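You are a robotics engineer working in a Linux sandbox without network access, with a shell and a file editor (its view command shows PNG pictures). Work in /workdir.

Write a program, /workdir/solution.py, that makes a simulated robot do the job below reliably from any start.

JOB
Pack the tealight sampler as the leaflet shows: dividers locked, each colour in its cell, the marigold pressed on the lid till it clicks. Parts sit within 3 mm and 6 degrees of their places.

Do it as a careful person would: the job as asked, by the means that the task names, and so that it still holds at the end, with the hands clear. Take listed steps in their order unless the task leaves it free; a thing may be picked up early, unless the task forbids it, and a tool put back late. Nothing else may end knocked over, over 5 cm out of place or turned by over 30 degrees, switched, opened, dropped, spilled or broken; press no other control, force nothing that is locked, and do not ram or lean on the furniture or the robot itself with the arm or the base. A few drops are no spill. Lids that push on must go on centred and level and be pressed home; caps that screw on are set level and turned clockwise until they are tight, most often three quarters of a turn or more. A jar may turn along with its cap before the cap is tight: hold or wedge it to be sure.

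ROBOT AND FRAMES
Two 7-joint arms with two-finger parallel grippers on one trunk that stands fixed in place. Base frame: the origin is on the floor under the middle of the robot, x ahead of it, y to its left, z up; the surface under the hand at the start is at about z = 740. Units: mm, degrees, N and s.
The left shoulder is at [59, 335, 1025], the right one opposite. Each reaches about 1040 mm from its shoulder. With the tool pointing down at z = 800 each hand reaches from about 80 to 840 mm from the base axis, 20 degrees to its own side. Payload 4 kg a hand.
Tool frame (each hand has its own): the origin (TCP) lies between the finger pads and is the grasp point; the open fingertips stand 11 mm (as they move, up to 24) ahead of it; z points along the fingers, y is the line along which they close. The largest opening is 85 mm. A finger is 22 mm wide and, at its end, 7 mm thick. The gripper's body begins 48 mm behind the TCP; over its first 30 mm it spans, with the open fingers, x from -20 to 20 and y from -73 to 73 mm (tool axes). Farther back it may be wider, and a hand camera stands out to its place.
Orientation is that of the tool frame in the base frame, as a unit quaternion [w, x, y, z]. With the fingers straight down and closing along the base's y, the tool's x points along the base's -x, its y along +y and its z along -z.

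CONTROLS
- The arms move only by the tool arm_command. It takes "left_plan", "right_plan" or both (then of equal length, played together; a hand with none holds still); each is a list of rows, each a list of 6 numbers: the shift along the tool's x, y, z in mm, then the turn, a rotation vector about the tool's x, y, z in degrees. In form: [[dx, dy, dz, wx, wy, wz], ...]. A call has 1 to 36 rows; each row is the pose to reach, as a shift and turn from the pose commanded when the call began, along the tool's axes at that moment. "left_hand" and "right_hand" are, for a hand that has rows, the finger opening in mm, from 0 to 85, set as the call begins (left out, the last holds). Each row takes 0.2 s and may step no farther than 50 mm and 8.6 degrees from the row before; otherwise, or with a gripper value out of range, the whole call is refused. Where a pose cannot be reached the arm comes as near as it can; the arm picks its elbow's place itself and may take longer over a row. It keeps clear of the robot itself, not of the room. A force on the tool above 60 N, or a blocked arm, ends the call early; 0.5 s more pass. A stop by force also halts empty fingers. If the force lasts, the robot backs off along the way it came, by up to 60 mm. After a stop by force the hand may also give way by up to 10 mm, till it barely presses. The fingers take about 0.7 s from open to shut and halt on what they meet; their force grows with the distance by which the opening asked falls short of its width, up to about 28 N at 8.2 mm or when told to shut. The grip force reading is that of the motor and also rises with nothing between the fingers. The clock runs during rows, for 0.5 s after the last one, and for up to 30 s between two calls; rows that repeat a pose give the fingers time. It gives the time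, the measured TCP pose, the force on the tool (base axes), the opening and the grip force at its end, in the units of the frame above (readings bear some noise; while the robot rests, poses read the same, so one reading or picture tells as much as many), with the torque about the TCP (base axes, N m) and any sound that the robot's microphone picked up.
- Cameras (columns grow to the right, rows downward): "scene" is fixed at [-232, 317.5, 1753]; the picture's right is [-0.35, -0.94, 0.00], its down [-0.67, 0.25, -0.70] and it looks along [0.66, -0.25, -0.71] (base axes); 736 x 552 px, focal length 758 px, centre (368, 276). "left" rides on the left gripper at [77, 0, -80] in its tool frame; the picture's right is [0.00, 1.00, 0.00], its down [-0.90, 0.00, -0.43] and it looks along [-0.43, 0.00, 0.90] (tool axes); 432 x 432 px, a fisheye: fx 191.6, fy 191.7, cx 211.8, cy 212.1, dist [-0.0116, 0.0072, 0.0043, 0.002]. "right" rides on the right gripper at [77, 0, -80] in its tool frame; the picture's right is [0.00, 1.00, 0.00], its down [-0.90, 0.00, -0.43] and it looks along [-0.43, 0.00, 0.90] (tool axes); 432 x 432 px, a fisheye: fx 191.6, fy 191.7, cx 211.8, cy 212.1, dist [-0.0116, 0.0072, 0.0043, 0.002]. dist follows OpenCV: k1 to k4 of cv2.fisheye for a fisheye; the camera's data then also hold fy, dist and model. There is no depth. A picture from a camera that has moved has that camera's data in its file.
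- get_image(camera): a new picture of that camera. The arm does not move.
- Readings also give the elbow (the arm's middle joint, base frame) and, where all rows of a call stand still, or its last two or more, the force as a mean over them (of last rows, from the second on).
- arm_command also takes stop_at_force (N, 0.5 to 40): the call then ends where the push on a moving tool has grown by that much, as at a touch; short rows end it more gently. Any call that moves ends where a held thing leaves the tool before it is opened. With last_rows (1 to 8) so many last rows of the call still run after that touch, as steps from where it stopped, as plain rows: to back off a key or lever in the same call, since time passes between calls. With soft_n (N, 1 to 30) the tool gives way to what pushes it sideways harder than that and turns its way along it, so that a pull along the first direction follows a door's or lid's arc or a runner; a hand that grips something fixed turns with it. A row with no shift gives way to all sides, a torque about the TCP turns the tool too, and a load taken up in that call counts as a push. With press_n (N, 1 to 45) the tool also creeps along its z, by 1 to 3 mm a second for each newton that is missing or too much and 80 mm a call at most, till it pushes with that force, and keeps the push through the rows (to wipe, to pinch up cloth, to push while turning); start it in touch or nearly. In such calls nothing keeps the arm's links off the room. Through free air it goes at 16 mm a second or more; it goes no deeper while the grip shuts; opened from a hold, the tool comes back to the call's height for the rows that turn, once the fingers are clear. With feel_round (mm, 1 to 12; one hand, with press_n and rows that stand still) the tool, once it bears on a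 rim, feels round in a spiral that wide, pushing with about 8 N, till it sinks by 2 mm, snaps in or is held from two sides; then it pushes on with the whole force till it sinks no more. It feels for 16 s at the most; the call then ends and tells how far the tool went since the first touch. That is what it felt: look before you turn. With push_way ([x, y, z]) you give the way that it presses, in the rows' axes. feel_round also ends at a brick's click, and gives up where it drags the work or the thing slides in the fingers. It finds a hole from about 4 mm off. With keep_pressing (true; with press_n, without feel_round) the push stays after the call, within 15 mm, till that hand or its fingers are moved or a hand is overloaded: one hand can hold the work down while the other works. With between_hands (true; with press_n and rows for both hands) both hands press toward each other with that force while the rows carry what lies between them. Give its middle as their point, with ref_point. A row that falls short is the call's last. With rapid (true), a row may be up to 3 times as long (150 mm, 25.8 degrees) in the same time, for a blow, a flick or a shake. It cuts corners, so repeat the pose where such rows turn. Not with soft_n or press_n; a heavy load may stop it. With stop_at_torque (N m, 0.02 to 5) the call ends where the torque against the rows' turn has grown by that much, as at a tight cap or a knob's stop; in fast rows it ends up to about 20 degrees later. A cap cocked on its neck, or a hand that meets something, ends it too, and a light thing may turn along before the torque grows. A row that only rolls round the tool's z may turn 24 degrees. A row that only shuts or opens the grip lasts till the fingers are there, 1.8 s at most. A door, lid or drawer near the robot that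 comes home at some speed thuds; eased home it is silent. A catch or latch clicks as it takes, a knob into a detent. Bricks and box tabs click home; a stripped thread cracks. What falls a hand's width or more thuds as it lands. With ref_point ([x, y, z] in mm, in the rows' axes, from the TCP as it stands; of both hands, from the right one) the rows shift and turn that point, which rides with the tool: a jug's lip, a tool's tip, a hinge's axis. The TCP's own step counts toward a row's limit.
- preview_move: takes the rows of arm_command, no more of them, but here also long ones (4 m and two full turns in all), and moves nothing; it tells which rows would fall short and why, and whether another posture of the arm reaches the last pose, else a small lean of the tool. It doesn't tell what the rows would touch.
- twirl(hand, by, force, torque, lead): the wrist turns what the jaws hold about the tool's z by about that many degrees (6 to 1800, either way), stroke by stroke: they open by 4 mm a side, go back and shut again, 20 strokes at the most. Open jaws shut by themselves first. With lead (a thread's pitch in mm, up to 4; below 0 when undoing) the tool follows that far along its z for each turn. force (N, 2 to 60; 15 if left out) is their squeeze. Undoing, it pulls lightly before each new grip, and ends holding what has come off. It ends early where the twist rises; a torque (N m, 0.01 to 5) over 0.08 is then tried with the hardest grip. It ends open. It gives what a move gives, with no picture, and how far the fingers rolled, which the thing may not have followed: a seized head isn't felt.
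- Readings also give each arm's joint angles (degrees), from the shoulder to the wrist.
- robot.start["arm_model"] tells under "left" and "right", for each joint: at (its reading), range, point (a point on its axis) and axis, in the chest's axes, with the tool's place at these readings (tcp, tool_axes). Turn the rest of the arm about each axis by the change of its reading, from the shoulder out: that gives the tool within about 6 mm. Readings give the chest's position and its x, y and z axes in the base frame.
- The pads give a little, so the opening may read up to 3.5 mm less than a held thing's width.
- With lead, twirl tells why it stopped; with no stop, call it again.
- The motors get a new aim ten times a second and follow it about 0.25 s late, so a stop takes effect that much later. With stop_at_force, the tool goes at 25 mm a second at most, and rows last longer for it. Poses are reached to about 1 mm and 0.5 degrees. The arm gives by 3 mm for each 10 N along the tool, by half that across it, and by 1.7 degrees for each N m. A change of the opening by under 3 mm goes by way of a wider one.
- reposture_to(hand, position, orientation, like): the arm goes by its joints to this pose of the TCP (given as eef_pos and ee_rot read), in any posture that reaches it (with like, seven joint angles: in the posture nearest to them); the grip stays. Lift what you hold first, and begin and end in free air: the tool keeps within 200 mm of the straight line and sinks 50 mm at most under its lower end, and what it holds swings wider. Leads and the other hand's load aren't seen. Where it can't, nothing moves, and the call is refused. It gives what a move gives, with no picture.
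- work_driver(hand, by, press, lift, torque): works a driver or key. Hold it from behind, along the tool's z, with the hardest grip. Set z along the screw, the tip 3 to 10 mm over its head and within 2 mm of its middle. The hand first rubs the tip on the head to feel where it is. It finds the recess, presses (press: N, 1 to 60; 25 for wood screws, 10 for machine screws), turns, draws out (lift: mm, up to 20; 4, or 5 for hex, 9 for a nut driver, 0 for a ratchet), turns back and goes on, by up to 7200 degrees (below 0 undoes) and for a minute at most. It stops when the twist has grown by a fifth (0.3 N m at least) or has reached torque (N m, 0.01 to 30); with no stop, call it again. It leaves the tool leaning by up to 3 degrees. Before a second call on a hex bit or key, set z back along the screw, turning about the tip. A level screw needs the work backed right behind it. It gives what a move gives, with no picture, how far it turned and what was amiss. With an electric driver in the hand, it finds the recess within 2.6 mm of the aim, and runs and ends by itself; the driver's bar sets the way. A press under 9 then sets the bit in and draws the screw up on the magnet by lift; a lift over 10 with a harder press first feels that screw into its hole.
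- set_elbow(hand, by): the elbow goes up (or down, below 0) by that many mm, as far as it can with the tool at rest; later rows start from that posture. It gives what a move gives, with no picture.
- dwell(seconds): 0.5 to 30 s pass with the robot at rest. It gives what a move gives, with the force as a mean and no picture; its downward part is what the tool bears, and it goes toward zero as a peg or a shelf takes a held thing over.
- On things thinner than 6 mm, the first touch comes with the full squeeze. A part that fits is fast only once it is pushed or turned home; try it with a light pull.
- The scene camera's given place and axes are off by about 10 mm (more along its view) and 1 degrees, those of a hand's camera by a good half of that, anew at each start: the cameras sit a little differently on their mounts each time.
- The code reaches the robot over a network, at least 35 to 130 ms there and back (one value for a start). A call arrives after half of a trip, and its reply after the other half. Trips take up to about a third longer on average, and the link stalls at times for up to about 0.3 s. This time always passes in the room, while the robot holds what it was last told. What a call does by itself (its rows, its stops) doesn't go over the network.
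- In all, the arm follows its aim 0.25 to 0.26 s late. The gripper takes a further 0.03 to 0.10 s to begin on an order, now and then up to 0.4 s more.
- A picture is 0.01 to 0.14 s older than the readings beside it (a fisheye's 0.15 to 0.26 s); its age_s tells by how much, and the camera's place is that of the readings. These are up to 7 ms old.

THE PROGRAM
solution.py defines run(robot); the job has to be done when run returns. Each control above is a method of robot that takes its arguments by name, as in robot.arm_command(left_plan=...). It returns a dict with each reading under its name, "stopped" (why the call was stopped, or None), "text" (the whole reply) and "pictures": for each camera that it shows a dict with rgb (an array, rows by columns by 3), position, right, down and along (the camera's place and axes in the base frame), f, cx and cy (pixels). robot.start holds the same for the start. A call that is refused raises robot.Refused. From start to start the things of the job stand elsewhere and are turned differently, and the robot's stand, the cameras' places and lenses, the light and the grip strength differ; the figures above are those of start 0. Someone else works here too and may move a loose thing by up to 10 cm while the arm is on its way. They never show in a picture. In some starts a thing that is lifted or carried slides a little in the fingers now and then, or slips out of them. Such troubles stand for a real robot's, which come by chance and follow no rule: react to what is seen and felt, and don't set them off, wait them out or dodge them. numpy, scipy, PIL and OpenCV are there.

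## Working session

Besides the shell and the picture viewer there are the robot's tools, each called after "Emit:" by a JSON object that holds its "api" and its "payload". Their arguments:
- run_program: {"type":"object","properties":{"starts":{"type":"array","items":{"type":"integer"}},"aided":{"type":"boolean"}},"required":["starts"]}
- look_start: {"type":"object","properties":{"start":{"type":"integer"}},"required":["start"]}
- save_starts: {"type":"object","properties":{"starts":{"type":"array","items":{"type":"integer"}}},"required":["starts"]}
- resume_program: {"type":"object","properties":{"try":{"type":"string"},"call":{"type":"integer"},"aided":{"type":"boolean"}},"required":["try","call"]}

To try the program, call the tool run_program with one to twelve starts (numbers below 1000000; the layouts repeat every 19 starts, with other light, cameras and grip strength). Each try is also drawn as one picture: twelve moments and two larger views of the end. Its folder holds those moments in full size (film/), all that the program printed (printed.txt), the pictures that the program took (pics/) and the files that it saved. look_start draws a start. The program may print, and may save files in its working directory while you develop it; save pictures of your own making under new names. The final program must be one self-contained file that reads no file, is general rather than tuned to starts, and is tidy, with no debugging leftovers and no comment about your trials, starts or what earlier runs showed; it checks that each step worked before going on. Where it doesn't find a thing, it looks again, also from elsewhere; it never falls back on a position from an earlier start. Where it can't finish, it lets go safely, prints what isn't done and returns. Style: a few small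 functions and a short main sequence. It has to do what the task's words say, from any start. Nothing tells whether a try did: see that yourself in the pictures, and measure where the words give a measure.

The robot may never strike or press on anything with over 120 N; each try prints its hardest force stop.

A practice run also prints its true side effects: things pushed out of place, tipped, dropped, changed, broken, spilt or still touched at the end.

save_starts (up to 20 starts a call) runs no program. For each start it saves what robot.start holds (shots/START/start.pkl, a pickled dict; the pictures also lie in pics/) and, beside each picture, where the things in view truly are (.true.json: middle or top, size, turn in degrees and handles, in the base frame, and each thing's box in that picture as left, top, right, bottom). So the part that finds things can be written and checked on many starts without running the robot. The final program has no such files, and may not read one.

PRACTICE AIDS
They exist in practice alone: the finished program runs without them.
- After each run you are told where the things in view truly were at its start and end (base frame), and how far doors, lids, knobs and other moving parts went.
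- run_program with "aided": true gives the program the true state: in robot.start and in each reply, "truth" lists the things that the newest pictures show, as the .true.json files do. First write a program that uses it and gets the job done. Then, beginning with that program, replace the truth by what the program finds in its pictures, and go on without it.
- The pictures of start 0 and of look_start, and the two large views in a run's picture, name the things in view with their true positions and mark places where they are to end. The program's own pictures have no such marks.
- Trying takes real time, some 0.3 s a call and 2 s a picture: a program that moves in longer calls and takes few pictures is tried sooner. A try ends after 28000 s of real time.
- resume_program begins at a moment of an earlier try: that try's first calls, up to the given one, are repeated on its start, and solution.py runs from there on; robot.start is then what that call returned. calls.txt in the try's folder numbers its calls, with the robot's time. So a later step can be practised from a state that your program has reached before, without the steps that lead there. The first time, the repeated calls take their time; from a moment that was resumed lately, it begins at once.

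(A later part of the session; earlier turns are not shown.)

```bash
cd /workdir; ls; ls runs | tail -20; cat x9.py; grep -h TRIAL runs/031_start*/log.txt | head -150
```

```text
__pycache__
acc.py
build.sh
cal0.py
clean.py
col.py
core0.py
dev.py
drops.py
e1.py
ed.py
exp1.py
exp2.py
exp3.py
exp4.py
layouts.pkl
lg.sh
lib0.py
m.png
meas.py
mont.py
p.py
pics
pm.py
runs
shots
show.py
sm.sh
solution.py
src
src_v1
src_v2
start0
t1.py
t10.py
t11.py
t12.py
t13.py
t14.py
t15.py
t16.py
t17.py
t18.py
t19.py
t2.py
t20.py
t21.py
t22.py
t23.py
t24.npy
t24.py
t25.py
t26.py
t27.py
t3.py
t4.py
t5.py
t6.py
t7.py
t8.py
t9.py
v
vw.py
x1.py
x2.py
x3.py
x4.py
x5.py
x6.py
x7.py
x8.py
x9.py
029_start42
029_start51
029_start52
029_start53
029_start56
029_start57
030_start39
030_start40
030_start42
030_start51
030_start52
030_start53
030_start56
030_start57
031_start39
031_start40
031_start46
031_start52
031_start56
031_start57
def sw1(hand,home,force,reach,beats,yaw=1,periods=(6,2.5,3.7),anchor=None):
    beat = np.arange(beats)[:, None]
    waves = np.interp(beat, (0, 2, beats - 3, beats - 1), (0, 1, 1, 0)) * np.sin(np.pi * beat / periods)
    at=shift(z=hand.aim[2,3]-home[2,3])@home
    spot = shift(*at[:3, 3]) @ spin(bearing(home[:, 1]) + 90)
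    hand.press(force, spot @ frame(waves * (*reach, 0), waves * (0, 0, yaw)) @ inv(spot) @ at)
    return hand.pose[2, 3] - home[2, 3]
def v0(hand,home): return _sway(hand,home,2.5,(3.2,1.3))
def stage1(hand,home):
    for _ in range(3):
        left=sw1(hand,home,2.5,(3.2,0),13)
        if left<13: break
    return left
def v1(hand,home):
    left=stage1(hand,home)
    for _ in range(3):
        if left<2 or left>13: break
        left=sw1(hand,home,2.5,(0,3),17,periods=(6,8,2.7))
    return left
def v2(hand,home):
    left=stage1(hand,home)
    for off in (0,1.3,-1.3,2.6,-2.6,3.9,-3.9):
        if left<2 or left>13: break
        goal=home@shift(y=off)
        if off: hand.follow([shift(z=10.5)@goal]*2,step=5)
        hand.follow([goal],step=1.5,stop_at_force=3);left=hand.pose[2,3]-home[2,3]
    return left
def v3(hand,home):
    left=stage1(hand,home)
    for _ in range(3):
        if left<2 or left>13: break
        left=sw1(hand,home,1.5,(0,3),17,yaw=0,periods=(6,4,2.7))
    return left
_T=[(v,s,e) for e in ((0,0),(1.5,2),(-1.5,-2),(0,3),(0,-3)) for s in (1,2) for v in (v0,v1,v2,v3)][:32]
def trials(bench):
    hand=bench.hand
    while _T:
        if not hand.load: take_divider(bench,SHORT,bench.tray.pose@SLOTS[SHORT][1])
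        v,s,e=_T.pop(0);home=hover(bench,bench.tray,SLOTS[SHORT][s]@shift(*e),23 if v is not v0 else 27);t0=_S['clock'];T0=bench.tray.pose
        left=v(hand,home);t1=_S['clock'];measure_tray(bench);d=as_row(inv(T0)@bench.tray.pose)
        _log('TRIAL',v.__name__,s,e[0],e[1],'%.1f %.1f %.1f %.1f %.1f'%(left,t1-t0,d[0],d[1],d[5]))
_p2=persist
def persist(step,bench,*a):
    if step is lock_divider and a[1] is SLOTS[SHORT][1]:
        _p2(trials,bench);raise Trouble('end of experiment')
    _p2(step,bench,*a)
  96  238 TRIAL v0 1 0 0 0.2 12.4 -0.5 -1.1 0.3
 104  255 TRIAL v1 1 0 0 0.3 11.1 -0.2 -0.1 0.4
 111  267 TRIAL v2 1 0 0 0.8 6.4 -0.9 0.5 0.5
 119  284 TRIAL v3 1 0 0 0.3 11.2 -0.1 -0.1 0.2
 126  302 TRIAL v0 2 0 0 -0.1 12.4 0.9 0.6 0.2
 133  315 TRIAL v1 2 0 0 -0.1 7.2 -0.6 0.1 0.2
 140  326 TRIAL v2 2 0 0 -0.0 5.5 0.7 0.6 0.1
 148  343 TRIAL v3 2 0 0 -0.0 11.1 0.4 0.3 0.4
 155  361 TRIAL v0 1 1.5 2 0.1 12.4 -2.9 2.1 0.0
 163  378 TRIAL v1 1 1.5 2 -0.0 11.2 -1.7 1.5 0.2
 170  389 TRIAL v2 1 1.5 2 -0.0 5.3 -1.8 1.1 -0.3
 178  406 TRIAL v3 1 1.5 2 0.3 11.2 -2.7 1.4 -0.0
 185  424 TRIAL v0 2 1.5 2 7.8 12.4 1.7 2.2 0.8
 192  437 TRIAL v1 2 1.5 2 -0.0 7.2 -2.1 2.0 0.2
 212  466 TRIAL v2 2 1.5 2 0.2 23.0 2.1 1.9 0.6
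 220  483 TRIAL v3 2 1.5 2 -0.2 11.2 -1.9 2.2 0.6
 227  501 TRIAL v0 1 -1.5 -2 7.8 12.5 -3.7 -0.5 0.0
 236  522 TRIAL v1 1 -1.5 -2 -0.2 14.3 1.5 -1.4 0.6
 249  541 TRIAL v2 1 -1.5 -2 0.2 12.9 -0.7 -1.1 0.2
 257  558 TRIAL v3 1 -1.5 -2 -0.0 11.2 1.2 -0.7 0.2
 263  570 TRIAL v0 2 -1.5 -2 0.1 6.2 1.1 -0.7 -0.8
 271  587 TRIAL v1 2 -1.5 -2 0.1 11.2 2.1 -1.0 0.5
 278  598 TRIAL v2 2 -1.5 -2 0.6 5.6 1.6 -1.7 -0.4
 286  615 TRIAL v3 2 -1.5 -2 -0.4 11.1 2.4 -0.6 0.2
 293  634 TRIAL v0 1 0 3 -0.1 12.4 -4.4 0.9 0.2
 300  647 TRIAL v1 1 0 3 -0.2 7.1 -2.7 -0.2 -0.1
 311  663 TRIAL v2 1 0 3 -0.1 10.5 -1.6 -0.2 0.2
 319  681 TRIAL v3 1 0 3 0.1 11.1 -3.4 -0.4 -0.2
 326  699 TRIAL v0 2 0 3 7.7 12.4 2.6 -0.2 0.7
 333  712 TRIAL v1 2 0 3 -0.1 7.1 -3.7 0.5 0.5
 352  738 TRIAL v2 2 0 3 -0.1 21.1 0.9 0.2 0.2
 361  759 TRIAL v3 2 0 3 0.2 14.3 -3.7 -0.4 0.2
 183  456 TRIAL v1 1 0 0 -0.2 11.3 -0.3 -0.0 0.2
 192  471 TRIAL v2 1 0 0 1.0 7.5 -0.3 -0.2 0.3
 199  483 TRIAL v3 1 0 0 1.6 6.5 -1.0 -0.1 0.3
 205  495 TRIAL v0 2 0 0 0.8 6.3 1.1 -0.3 -0.4
 212  508 TRIAL v1 2 0 0 1.3 6.5 0.3 -0.4 -0.2
 233  541 TRIAL v2 2 0 0 8.3 25.9 -1.3 0.1 -0.1
 241  558 TRIAL v3 2 0 0 1.2 10.5 -1.5 -0.4 -0.2
 248  576 TRIAL v0 1 1.5 2 0.2 12.5 -1.8 1.5 0.2
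 256  592 TRIAL v1 1 1.5 2 0.2 10.4 -2.1 0.1 0.1
 265  607 TRIAL v2 1 1.5 2 0.4 8.3 -2.5 0.8 -0.3
 272  619 TRIAL v3 1 1.5 2 1.5 6.5 -3.6 1.1 -0.4
 280  639 TRIAL v0 2 1.5 2 7.8 12.5 2.0 0.7 0.7
 288  655 TRIAL v1 2 1.5 2 0.8 10.5 -2.6 0.2 -0.0
 308  681 TRIAL v2 2 1.5 2 10.3 18.0 2.7 1.9 0.3
 318  705 TRIAL v3 2 1.5 2 2.5 18.5 -2.4 1.2 0.5
 325  723 TRIAL v0 1 -1.5 -2 9.6 12.4 -4.0 -2.3 0.1
 334  743 TRIAL v1 1 -1.5 -2 2.0 14.5 3.0 -0.2 -0.2
 354  771 TRIAL v2 1 -1.5 -2 9.6 21.8 2.0 -1.8 0.6
 365  797 TRIAL v3 1 -1.5 -2 2.4 18.5 2.0 -2.5 -0.2
 372  810 TRIAL v0 2 -1.5 -2 1.9 6.2 1.6 -1.6 -0.2
 380  827 TRIAL v1 2 -1.5 -2 1.8 10.5 0.8 -1.2 0.2
 388  840 TRIAL v2 2 -1.5 -2 2.0 7.8 2.3 -1.7 -0.6
 396  856 TRIAL v3 2 -1.5 -2 1.5 10.5 0.7 -1.3 -0.0
 403  870 TRIAL v0 1 0 3 1.6 6.2 -3.2 -0.5 0.4
 413  894 TRIAL v1 1 0 3 3.5 18.5 -3.2 -1.2 -0.2
 433  926 TRIAL v2 1 0 3 3.6 26.0 1.0 -0.1 0.3
 444  952 TRIAL v3 1 0 3 3.4 18.5 -2.9 0.2 -0.4
 452  972 TRIAL v0 2 0 3 11.2 12.5 0.1 -1.5 -1.1
 462  996 TRIAL v1 2 0 3 3.4 18.5 -4.1 0.1 0.5
 482 1026 TRIAL v2 2 0 3 3.1 23.8 0.2 0.8 0.4
 492 1050 TRIAL v3 2 0 3 10.9 18.6 2.6 -0.5 -0.1
 101  237 TRIAL v0 1 0 0 -0.6 6.3 -0.9 0.0 -0.4
 108  253 TRIAL v1 1 0 0 -0.7 7.3 -0.9 0.6 0.1
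 115  267 TRIAL v2 1 0 0 0.4 5.2 -0.5 -0.3 -0.1
 122  283 TRIAL v3 1 0 0 -0.2 7.3 0.7 -0.0 -0.6
 136  307 TRIAL v0 1 1.5 2 -0.6 6.3 -2.1 1.0 -0.3
 143  323 TRIAL v1 1 1.5 2 1.5 7.3 -1.9 1.7 -0.3
 150  337 TRIAL v2 1 1.5 2 0.2 5.5 -1.5 1.2 -0.3
 157  353 TRIAL v3 1 1.5 2 -0.4 7.3 -1.3 0.7 -0.0
 135  335 TRIAL v0 1 0 0 0.5 12.3 -0.2 0.1 0.3
 143  351 TRIAL v1 1 0 0 0.5 10.3 -0.0 0.2 0.5
 151  364 TRIAL v2 1 0 0 1.0 7.5 -0.5 0.9 0.5
 159  380 TRIAL v3 1 0 0 1.0 10.3 0.3 1.4 0.4
 166  398 TRIAL v0 2 0 0 0.3 12.4 0.8 1.6 0.5
 174  414 TRIAL v1 2 0 0 0.3 10.3 -1.1 -0.2 0.7
 182  428 TRIAL v2 2 0 0 0.6 7.8 1.4 -0.1 0.0
 190  444 TRIAL v3 2 0 0 0.4 10.3 -0.3 0.7 0.3
 197  462 TRIAL v0 1 1.5 2 0.5 12.3 -1.1 2.1 -0.2
 205  478 TRIAL v1 1 1.5 2 0.3 10.3 -2.3 1.4 0.1
 212  489 TRIAL v2 1 1.5 2 0.6 5.6 -2.1 0.4 -0.1
 220  506 TRIAL v3 1 1.5 2 0.3 11.1 -1.6 2.0 0.2
 227  524 TRIAL v0 2 1.5 2 0.3 12.3 -1.0 1.3 0.1
 236  544 TRIAL v1 2 1.5 2 0.6 14.2 -1.1 1.5 0.8
 253  568 TRIAL v2 2 1.5 2 0.9 18.6 -4.8 2.3 0.1
 262  588 TRIAL v3 2 1.5 2 0.4 14.2 -1.6 3.3 0.2
 269  606 TRIAL v0 1 -1.5 -2 7.9 12.4 -4.3 -2.2 0.1
 278  626 TRIAL v1 1 -1.5 -2 0.3 14.3 3.4 -1.1 0.6
 298  654 TRIAL v2 1 -1.5 -2 7.9 22.4 -0.9 0.8 1.5
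 307  674 TRIAL v3 1 -1.5 -2 0.3 14.3 2.0 -1.8 -0.1
 314  692 TRIAL v0 2 -1.5 -2 0.2 12.3 2.7 -0.2 -0.6
 322  708 TRIAL v1 2 -1.5 -2 0.1 10.3 2.3 -1.0 0.2
 329  719 TRIAL v2 2 -1.5 -2 1.7 6.3 2.0 -0.4 -0.1
 338  739 TRIAL v3 2 -1.5 -2 0.5 14.3 2.7 -1.3 0.3
 345  758 TRIAL v0 1 0 3 0.3 12.5 -2.5 0.1 -0.7
 352  770 TRIAL v1 1 0 3 0.2 7.1 -2.4 0.2 0.0
 359  782 TRIAL v2 1 0 3 0.5 5.8 -1.7 0.4 0.1
 367  798 TRIAL v3 1 0 3 0.2 10.3 -2.0 0.4 0.1
 374  816 TRIAL v0 2 0 3 7.6 12.4 0.8 0.7 0.3
 384  840 TRIAL v1 2 0 3 0.2 18.2 -2.2 -0.3 0.4
 404  868 TRIAL v2 2 0 3 0.3 23.0 2.1 1.4 -0.4
 414  892 TRIAL v3 2 0 3 7.7 18.2 2.8 0.9 0.7
 101  244 TRIAL v0 1 0 0 -0.3 12.4 0.6 -0.4 0.0
 110  265 TRIAL v1 1 0 0 -0.8 14.5 -0.6 -0.6 0.0
 117  277 TRIAL v2 1 0 0 0.9 5.6 -1.0 0.5 0.0
 125  294 TRIAL v3 1 0 0 -0.5 11.2 -0.1 0.8 0.1
 132  313 TRIAL v0 2 0 0 -0.3 12.4 1.1 0.5 0.1
 139  327 TRIAL v1 2 0 0 1.8 7.2 -0.0 -0.6 -0.1
 147  341 TRIAL v2 2 0 0 0.5 7.4 0.4 0.4 0.0
 155  358 TRIAL v3 2 0 0 -0.3 10.4 -0.0 -0.2 0.0
 162  376 TRIAL v0 1 1.5 2 -0.5 12.5 -2.1 1.4 -0.8
 169  390 TRIAL v1 1 1.5 2 -0.1 7.2 -1.9 1.8 -0.4
 176  402 TRIAL v2 1 1.5 2 0.1 5.5 -1.6 0.5 -0.2
 185  421 TRIAL v3 1 1.5 2 -0.2 11.2 -1.0 1.3 0.1
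 193  441 TRIAL v0 2 1.5 2 7.2 12.4 1.3 1.4 -0.1
 202  462 TRIAL v1 2 1.5 2 -0.5 14.5 -1.7 1.4 0.3
 213  479 TRIAL v2 2 1.5 2 -0.3 10.5 -0.4 1.4 0.3
 221  497 TRIAL v3 2 1.5 2 -0.3 11.3 -1.9 1.3 -0.4
 228  515 TRIAL v0 1 -1.5 -2 7.2 12.5 -4.6 -1.7 0.2
 235  529 TRIAL v1 1 -1.5 -2 0.6 7.3 1.8 -1.3 0.1
 248  549 TRIAL v2 1 -1.5 -2 -0.2 13.1 -1.2 -1.9 0.7
 256  567 TRIAL v3 1 -1.5 -2 -0.5 11.2 2.3 -1.2 -0.0
 263  582 TRIAL v0 2 -1.5 -2 -0.2 6.3 1.2 -0.3 -0.1
 270  596 TRIAL v1 2 -1.5 -2 0.9 7.2 1.1 -1.1 -0.0
 281  614 TRIAL v2 2 -1.5 -2 0.2 11.8 3.0 -0.9 -0.0
 289  632 TRIAL v3 2 -1.5 -2 -0.4 11.2 1.6 -0.7 -0.0
 295  645 TRIAL v0 1 0 3 1.3 6.2 -2.4 0.4 -0.3
 302  658 TRIAL v1 1 0 3 -0.5 7.3 -2.6 0.1 -0.1
 309  670 TRIAL v2 1 0 3 -0.2 5.6 -2.5 0.2 -0.0
 318  690 TRIAL v3 1 0 3 -0.1 11.2 -2.8 1.2 -0.1
 325  709 TRIAL v0 2 0 3 7.3 12.4 1.4 -0.1 0.3
 332  723 TRIAL v1 2 0 3 -0.3 7.2 -2.9 1.2 0.1
 352  754 TRIAL v2 2 0 3 -0.3 24.2 0.5 -0.0 0.1
 360  771 TRIAL v3 2 0 3 -0.3 11.2 -3.5 0.1 -0.1
  93  211 TRIAL v0 1 0 0 -0.3 6.2 -1.1 1.1 -0.2
 100  225 TRIAL v1 1 0 0 -0.6 7.1 -0.3 0.2 0.1
 107  237 TRIAL v2 1 0 0 -0.3 5.2 -1.9 1.5 -0.8
 114  250 TRIAL v3 1 0 0 -0.6 7.1 0.1 1.2 0.0
 120  263 TRIAL v0 2 0 0 -0.5 6.2 0.0 0.8 0.1
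 128  278 TRIAL v1 2 0 0 -0.4 7.1 0.5 1.2 0.1
 139  295 TRIAL v2 2 0 0 -0.3 10.8 -0.0 0.5 0.1
 146  309 TRIAL v3 2 0 0 1.0 7.1 -1.1 2.1 0.4
 153  328 TRIAL v0 1 1.5 2 -0.6 12.4 -1.3 1.2 -0.4
 160  341 TRIAL v1 1 1.5 2 -0.8 7.2 -2.0 1.1 0.5
 167  353 TRIAL v2 1 1.5 2 0.7 4.9 -1.2 1.7 -0.4
 174  367 TRIAL v3 1 1.5 2 -0.7 7.2 -2.3 2.7 -0.0
 181  385 TRIAL v0 2 1.5 2 7.0 12.4 1.1 2.8 1.4
 188  399 TRIAL v1 2 1.5 2 -0.7 7.1 -2.2 0.6 0.2
 204  423 TRIAL v2 2 1.5 2 -0.3 15.8 1.7 2.3 0.5
```

```bash
cd /workdir; cat src/f_steps.py
```

```text
# ---------------------------------------------------------------- picking and placing

@dataclass(frozen=True)
class Grip:
    width: float  # between the pads when they hold
    opening: float  # to come down with
    depth: float  # of the fingertips under the thing's top face
    release: float  # opening to let go with
    play: tuple = None  # how the thing may sit off in the fingers


GRIPS = {**dict.fromkeys((LONG, SHORT, WALL), Grip(2, 15, 9, 12, (2, 0.5, 0, 0, 0, 0.3))),
         **dict.fromkeys(LYING.values(), Grip(15, 28, 2, 30)),
         **dict.fromkeys(TEALIGHTS, Grip(38, 50, 9, 46, (3, 0.5, 0, 0, 0, 0))),
         TUMBLED: Grip(38, 52, 0, 48),
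         LID: Grip(18, 44, -3, 36, (4, 1, 2, 1, 3, 1.5)),
         MARIGOLD: Grip(41, 56, 4.5, 52)}
HANDOVER = shift(480, -100, 920) @ spin(-70)  # where the left hand holds a divider's end


def turns(shape):
    """The turns about its upright axis that leave a thing's outline as it is."""
    return spin(np.arange(0, 360, 10 if shape.disc else 180))


def hold_of(shape, lean):
    """The tool's pose in the frame of a thing that it grips with that lean."""
    grip, aside = GRIPS[shape], np.clip(0.4 * lean, -9, 9)
    depth = grip.depth - (11 - abs(aside)) * np.sin(np.radians(abs(lean)))
    return shift(z=-depth) @ pointing_down(0, lean) @ shift(aside, 0, -fingertip(grip.width))


def easiest_release(bench, shape, goal, hold):
    """Cost and pose of the tool that best brings a thing, held so, to its goal."""
    tools = goal @ turns(shape) @ hold
    bow = [Thing(BOW, bench.lid.pose @ shift(z=BOW.height))] if shape is MARIGOLD else []
    costs = bench.effort(tools, GRIPS[shape].release, bow)
    return costs.min(), tools[costs.argmin()]


def home_for(bench, goal):
    """The tool's pose that has the load at its goal."""
    load = bench.hand.load
    cost, tool = easiest_release(bench, load.shape, goal, inv(load.pose))
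    if cost >= OUT_OF_REACH:
        raise Trouble(f"the place for the {load.shape.name} is out of reach")
    return tool


def plan_grasp(bench, thing, goal, others=(), misfit=lambda tools: 0):
    """The hold on a thing that suits both pick and goal, and the skew with which to come at it."""
    shape, options = thing.shape, []
    ignored = (thing, bench.tray, *bench.racks) if shape in (WALL, LONG, SHORT, *LYING.values()) else (thing,)
    obstacles = [other for other in (*bench.obstacles(*ignored), bench.mat, *others) if other.beside(thing.pose) > 0]
    for lean in range(-40, 65, 5):
        holds = turns(shape) @ hold_of(shape, lean)
        later = 0 if goal is None else min(easiest_release(bench, shape, goal, holds[0])[0], OUT_OF_REACH / 2)
        for skew in range(-40, 45, 5) if shape is LID else (0,):
            tools = thing.pose @ spin(skew) @ holds
            costs = bench.effort(tools, GRIPS[shape].opening, obstacles) + (tools[:, 2, 1] / 0.2) ** 2 + misfit(tools)
            options.append((costs.min() + later + (lean / 30) ** 2 + (skew / 8) ** 2, holds[costs.argmin()], spin(skew)))
    cost, hold, skew = min(options, key=lambda option: option[0])
    if cost >= OUT_OF_REACH:
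        raise Trouble(f"the {shape.name} is out of reach")
    return hold, skew


def nearest(bench, shape, place):
    things = [thing for thing in (*bench.loose, bench.lid) if thing.shape is shape]
    if not things:
        raise Trouble(f"no {shape.name} is in sight")
    return min(things, key=lambda thing: apart(thing.pose, place))


def inspect(bench, thing, goal):
    """Looks at a thing from close above. Gives it, or the one of its kind that now lies nearest."""
    for _ in range(3):
        hold, skew = plan_grasp(bench, thing, goal)
        expected = thing.pose
        view = bench.look_from(vantage(expected, expected @ skew @ hold, 210 if thing.shape is LID else 150))
        if thing.shape is LID:
            find_lid(bench, [view], expected, 120)
        find_discs(bench, [view], expected, 125)
        thing = nearest(bench, thing.shape, expected)
        if apart(thing.pose, expected) < 25:
            return thing, view
    raise Trouble(f"the {thing.shape.name} could not be pinned down")


def grasp(bench, thing, goal, view=None, **wishes):
    """Closes the fingers on a thing. With a view of it, takes a second look from just above it."""
    hand, shape, grip = bench.hand, thing.shape, GRIPS[thing.shape]
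    above = shift(z=24 if shape is LID else grip.depth + 10)
    hold, skew = plan_grasp(bench, thing, goal, **wishes)
    bench.travel(thing.pose @ above @ skew @ hold, grip.opening)
    if view:
        measure(bench, thing, [view, hand.look()])
        hold, skew = plan_grasp(bench, thing, goal, **wishes)
    tool = thing.pose @ skew @ hold
    bench.adjust(thing.pose @ above @ skew @ hold)
    bench.failed_grasps.append(tool)
    if hand.touch(tool, 3 if shape in LYING.values() else 0, force=3) > 2.5:
        raise Trouble(f"the fingers met something on their way to the {shape.name}")
    hand.set_fingers(0)
    if not 0.6 * grip.width < hand.opening < grip.width + (7 if shape is LID else 3.5):
        raise Trouble(f"the {shape.name} was not gripped well")
    bench.failed_grasps.clear()
    hand.load = Thing(shape, frame((inv(hand.pose) @ tool)[:3, 3] * (1, 0, 1)) @ inv(hold))
    if thing in bench.loose:
        bench.loose.remove(thing)


def lift(bench):
    bench.hand.follow([shift(z=18) @ bench.hand.aim], step=6)


def pick(bench, shape, goal):
    """Takes up the nearest thing of that shape. Gives the pose in which it lay."""
    thing, view = inspect(bench, nearest(bench, shape, goal), goal)
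    if shape.disc:
        thing.pose = fit(shape, thing.pose, [view], (5, 5, 0, 0, 0, 0))[0]
    else:
        measure(bench, thing, [view])
    grasp(bench, thing, goal, None if shape in RACKS else view)
    lift(bench)
    return thing.pose


def let_go(bench):
    hand = bench.hand
    opening = GRIPS[hand.load.shape].release if hand.load else hand.opening + 10
    hand.load = None
    hand.set_fingers(min(opening, 85))
    hand.follow([bench.cleared(hand.aim)], step=10)


def set_down(bench):
    """Puts the load on a free part of the mat."""
    hand, shape = bench.hand, bench.hand.load.shape
    spots = level_grid(bench.mat.pose @ shift(z=shape.height), 400, 40).reshape(-1, 3)
    goals = np.concatenate([frame(spots[bench.mat.outside(spots) < 0], (0, 0, yaw)) for yaw in range(0, 360, 20)])
    others = bench.obstacles(bench.lid if shape is LID else None)
    room = np.min([-bench.mat.outside(apply(goals, shape.outline()[0])).max(-1)]
                  + [thing.outside(goals[:, :3, 3]) for thing in others]
                  + [shape.outside(apply(inv(goals), thing.corners())).min(-1) for thing in others], axis=0)
    homes = goals @ inv(hand.load.pose)
    best = np.argmin(bench.effort(homes, GRIPS[shape].release, others) + ((30 - room).clip(0) / 10) ** 4
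                     + norm(homes[:, :3, 3] - hand.pose[:3, 3], axis=1) / 500 + strain(goals @ hold_of(shape, 10)).clip(0, 3))
    bench.travel(shift(z=15) @ homes[best])
    hand.touch(homes[best], 8, force=3)
    let_go(bench)
    if shape is LID:
        bench.lid.pose = goals[best]
    elif shape.disc:
        bench.loose.append(Thing(shape, goals[best]))
    else:
        hand.lost = Thing(shape, goals[best])


def pick_squarely(bench, shape, goal):
    """Picks a thing. One that could only be had awkwardly is first set down within easy reach."""
    lay, hand = pick(bench, shape, goal), bench.hand
    hold = inv(hand.load.pose)
    if (-hold[2, 2] < np.cos(np.radians(32)) or (shape is MARIGOLD and tilt(lay) > 6)
            or easiest_release(bench, shape, goal, hold)[0] > 20):
        set_down(bench)
        pick(bench, shape, goal)


def turn_up(bench, thing, middle):
    """Grips a tumbled tealight across its round side and sets it down tipped as far towards wick up as the wrist allows."""
    def tipping(tools):
        axis = middle[:3, 2] @ tools[..., :3, :3]
        needed = np.degrees(np.arctan2(axis[..., 0], -axis[..., 2]))
        lean = np.clip(needed, -35, 55)
        return lean, ((needed - lean) / 25) ** 2 + (axis[..., 1] / 0.1) ** 2

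    hand, ground = bench.hand, TRAY_TOP + 0.5 if bench.tray.beside(middle) < 12 else TABLE_TOP
    bench.loose.remove(thing)
    grasp(bench, Thing(TUMBLED, level(middle, max(middle[2, 3] - 4, ground))), None, misfit=lambda tools: tipping(tools)[1])
    hold = pointing_down(0, tipping(hand.pose)[0])
    hand.load = Thing(thing.shape, frame((inv(hand.pose) @ middle)[:3, 3] * (1, 0, 1)) @ inv(hold) @ shift(z=-3))
    lift(bench)
    set_down(bench)


def take_tealight(bench, colour, goal):
    """Takes up the nearest tealight of a colour, after turning it wick up if it has tumbled."""
    for _ in range(5):
        thing, view = inspect(bench, nearest(bench, colour, goal), goal)
        thing.pose, quality = fit(colour, thing.pose, [view], (5, 5, 0, 0, 0, 0))
        on_tray = bench.tray.beside(thing.pose) < 17
        if on_tray or quality < 0.55 or not shows_wick(colour, thing.pose, view):
            middle = measure_tumbled(bench, thing)
            if on_tray or tilt(middle) > 32:
                turn_up(bench, thing, middle)
                continue
            thing.pose = middle @ shift(z=colour.height / 2)
        grasp(bench, thing, goal, view)
        return lift(bench)
    raise Trouble(f"the {colour.name} does not come to lie wick up")


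def stand_up(bench, shape, goal):
    """Has the left hand turn a divider that is held flat upright, and takes it back by its top edge."""
    hand, helper = bench.hand, bench.helper
    parked, hold = helper.pose, inv(hand.load.pose)
    flats = HANDOVER @ shift(shape.length / 2 + 4, 0, 1) @ turns(shape)
    tools = flats @ hold
    way = np.argmin(strain(tools) + 10 * tools[:, :3, 2] @ HANDOVER[:3, 0])
    quarter = roll((90, -90)[way])
    left_hand = Thing(replace(MAT, length=400), HANDOVER @ shift(-230, 0, 50))
    bench.travel(frame(120 * HANDOVER[:3, 0]) @ tools[way])
    try:
        helper.reposture(HANDOVER @ inv(quarter) @ pitch(90))
        helper.set_fingers(36)
        hand.settle(tools[way])
        helper.set_fingers(0)
        if not 1 < helper.opening < 4:
            raise Trouble(f"the left hand did not get the {shape.name}")
        hand.lost = Thing(shape, flats[way])
        let_go(bench)
        hand.settle(shift(z=50) @ hand.aim)
        helper.settle(HANDOVER @ pitch(90))
        grasp(bench, Thing(shape, HANDOVER @ quarter @ inv(HANDOVER) @ flats[way] @ inv(TOPPLED)), goal, others=[left_hand])
        hand.lost = None
    finally:
        helper.set_fingers(36)
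        helper.follow([helper.aim @ shift(z=-40)], step=10)
        hand.follow([frame(120 * HANDOVER[:3, 0]) @ hand.aim], step=20)
        helper.reposture(parked)


def hover(bench, base, place, height):
    """Holds the load over a place in the frame of the tray or the lid. Gives the tool's pose for it."""
    hand = bench.hand
    bench.travel(shift(z=height) @ home_for(bench, base.pose @ place))
    view = hand.look()
    if hand.load.shape is LID:
        measure_load(hand, view)
    elif not still_there(base, view):
        (measure_box if base is bench.lid else measure_tray)(bench)
    home = home_for(bench, base.pose @ place)
    bench.adjust(shift(z=height) @ home)
    return home


def sway(hand, home, force, reach, beats=28):
    """Presses down while swaying lengthwise and across, so that a part finds its way in. Gives the height left."""
    beat = np.arange(beats)[:, None]
    waves = np.interp(beat, (0, 3, beats - 6, beats - 1), (0, 1, 1, 0)) * np.sin(np.pi * beat / (6, 2.5, 3.7))
    spot = shift(*hand.aim[:3, 3]) @ spin(bearing(home[:, 1]) + 90)
    path = spot @ frame(waves * (*reach, 0), waves * (0, 0, 1)) @ inv(spot) @ hand.aim
    for _ in range(2):
        hand.press(force, shift(z=hand.aim[2, 3] - spot[2, 3]) @ path)
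        if hand.pose[2, 3] - home[2, 3] < 2:
            break
    return hand.pose[2, 3] - home[2, 3]


def push_home(bench, shape, slot):
    """Pushes on a divider's middle with a fingertip until its top is felt at the right height."""
    hand = bench.hand
    for _ in range(4):
        measure_tray(bench)
        tools = np.array([bench.tray.pose @ slot @ turn @ shift(z=GRIPS[shape].depth) @ hold_of(shape, lean)
                          for turn in turns(shape) for lean in range(-20, 45, 5)])
        tool = tools[np.argmin(bench.effort(tools, 0, []) + 4 * (1 + tools[:, 2, 2]))]
        bench.travel(shift(z=20) @ tool, 0)
        height = hand.touch(tool, 6, force=4)
        if -3.5 < height < 2:
            return
        if not 0 < height < 12:
            break
        sway(hand, tool, 5, (1.5, 1.2), beats=16)
    raise Trouble(f"the {shape.name} does not sit in its slot")


# ---------------------------------------------------------------- the steps of the leaflet

def slot_strain(trays):
    """How hard the arm finds the worst slot of a tray in each of these poses."""
    leans = np.arange(-10, 35, 5)
    return np.max([np.min([strain(trays @ slot @ turn @ hold_of(shape, lean)) + (lean / 30) ** 2
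                           for turn in turns(shape) for lean in leans], axis=0)
                   for shape, slots in SLOTS.items() for slot in slots], axis=0)


def draw_tray_near(bench):
    """Slides the tray a little nearer by its wall if a slot is hard to reach."""
    hand, tray = bench.hand, bench.tray
    if slot_strain(tray.pose) < 1.5:
        return
    measure_tray(bench)
    moves = np.array([(x, y, yaw) for x in range(-40, 41, 8) for y in range(-40, 41, 8) for yaw in range(-20, 21, 5)
                      if np.hypot(x, y) <= 40])
    poses = tray.pose @ frame(moves * (1, 1, 0), moves * (0, 0, 1))
    rim = apply(poses, TRAY.outline()[0])
    room = np.min([-bench.mat.outside(rim) + 40] + [thing.outside(rim) for thing in bench.obstacles(tray)], axis=(0, 2))
    goal = poses[np.argmin(slot_strain(poses) + norm(moves / (80, 80, 40), axis=1) + ((12 - room).clip(0) / 3) ** 2)]
    side = min(SIDES[:2], key=lambda side: apart(tray.pose @ side, frame(SHOULDER)))
    grasp(bench, Thing(WALL, tray.pose @ side), goal @ side)
    with suppress(Trouble):
        hand.settle(goal @ side @ inv(hand.load.pose), step=4)
    let_go(bench)
    tray.pose = goal
    measure_tray(bench)


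def take_divider(bench, shape, goal):
    """Takes a divider by its top edge: one that has fallen if there is one, else the next from its rack."""
    hand = bench.hand
    if not hand.lost:
        try:
            return pick(bench, shape, goal)
        except Trouble:
            hand.lost = hand.lost or nearest(bench, shape, goal)
            if hand.lost in bench.loose:
                bench.loose.remove(hand.lost)
            raise
    thing = hand.lost = find_fallen(bench, shape, hand.lost.pose)
    grasp(bench, thing, goal if thing.shape is shape else None)
    hand.lost = None
    lift(bench)
    if thing.shape is not shape:
        stand_up(bench, shape, goal)


def lock_divider(bench, shape, slot):
    hand = bench.hand
    if not hand.load:
        take_divider(bench, shape, bench.tray.pose @ slot)
    if sway(hand, hover(bench, bench.tray, slot, 27), 2.5, (3.2, 1.3)) > 11:
        raise Trouble(f"the {shape.name} does not go into its slot")
    let_go(bench)
    hand.lost = Thing(shape, bench.tray.pose @ slot)
    push_home(bench, shape, slot)
    bench.locked.append((shape, slot))


def fill_cell(bench, index):
    hand, (colour, cell) = bench.hand, CELLS[index]
    if index not in bench.filled:
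        release = shift(*cell[:2, 3], GRIPS[colour].depth + 1)
        if not hand.load:
            take_tealight(bench, colour, bench.tray.pose @ release)
        home = hover(bench, bench.tray, release, 14)
        if hand.touch(home, force=3) > 1.5 and sway(hand, home, 2, (3.5, 3)) > 1:
            raise Trouble(f"the {colour.name} does not go into its cell")
        let_go(bench)
        bench.served.add(index)
        read_cells(bench)
    if index not in bench.filled:
        raise Trouble(f"a cell does not hold its {colour.name}")


def measure_box(bench):
    """Measures the lid where it sits on the tray, and checks that it is home."""
    lid, height = bench.lid, TRAY_TOP + LID_PLACE[2, 3]
    lid.pose = level(lid.pose, height)
    measure(bench, lid, [bench.look_at(lid.pose, 190, heading) for heading in (-40, 40)])
    if tilt(lid.pose) > 2 or abs(lid.pose[2, 3] - height) > 2.5:
        raise Trouble("the lid is not home")
    lid.pose = level(lid.pose, height)
    bench.tray.pose = lid.pose @ inv(LID_PLACE)
    bench.closed = True


def close_lid(bench):
    hand = bench.hand
    if len(bench.filled) < len(CELLS):
        raise Trouble("the cells are not filled as the leaflet shows")
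    if not hand.load:
        pick_squarely(bench, LID, bench.tray.pose @ LID_PLACE)
    home = hover(bench, bench.tray, LID_PLACE, 22)
    if sway(hand, home, 2.5, (3.2, 2.5)) > 11 or abs(sway(hand, home, 15, (1, 1), beats=12)) > 4:
        raise Trouble("the lid does not go on")
    let_go(bench)
    bench.lid.pose = bench.tray.pose @ LID_PLACE
    measure_box(bench)


def press_marigold(bench):
    hand = bench.hand
    place = shift(*find_stud(bench)[:2], MARIGOLD.height)
    pick_squarely(bench, MARIGOLD, bench.lid.pose @ place)
    if hand.touch(hover(bench, bench.lid, place, 14), 2, force=3) > 5:
        raise Trouble("the marigold does not come down on its stud")
    if not hand.heard:
        hand.press(15, [hand.aim] * 6)
    if not hand.heard:
        hand.press(20, [hand.aim] * 6, feel_round=4)
    if not hand.heard:
        raise Trouble("the marigold did not click")
    let_go(bench)
    bench.look_at(bench.lid.pose, 190)


def regroup(bench):
    """After a step has failed: gets clear, and finds out anew what lies where."""
    hand = bench.hand
    if not hand.load:
        let_go(bench)
    elif hand.load.shape not in (*RACKS, *TEALIGHTS) or not measure_load(hand, measure_tray(bench)):
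        set_down(bench)
    if hand.load or not bench.racks:
        return
    views = bench.overview()
    find_lid(bench, views, bench.mat.pose, 600)
    if bench.closed:
        measure_box(bench)
    elif bench.lid.beside(bench.tray.pose) > 0:
        read_cells(bench)
    find_discs(bench, views, bench.mat.pose, 680)


def persist(step, bench, *arguments):
    """Does a step, and does it anew from a fresh look if it fails."""
    for attempt in range(6):
        try:
            if attempt:
                regroup(bench)
            step(bench, *arguments)
            bench.hand.lost = None
            return
        except (Trouble, bench.robot.Refused) as trouble:
            print(f"Trouble: {trouble}")
    raise Trouble(step.__name__)


def give_up(bench):
    """Lays down what is held, or at least opens the fingers close above the bench."""
    try:
        if bench.hand.load:
            set_down(bench)
        let_go(bench)
    except (Trouble, bench.robot.Refused) as trouble:
        print(f"Trouble: {trouble}")
        bench.hand.load = None
        bench.hand.set_fingers(85)


def run(robot):
    bench = Bench(robot)
    try:
        park(bench.helper)
        find_mat(bench)
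        bench.hand.straighten()
        persist(survey, bench)
        persist(draw_tray_near, bench)
        for shape, slots in SLOTS.items():
            for slot in slots:
                persist(lock_divider, bench, shape, slot)
        for index in sorted(range(len(CELLS)), key=lambda index: TEALIGHTS.index(CELLS[index][0])):
            persist(fill_cell, bench, index)
        persist(close_lid, bench)
        persist(press_marigold, bench)
        print("Done.")
    except Trouble as trouble:
        print(f"Not done: {trouble}, and the steps after it")
        give_up(bench)
```

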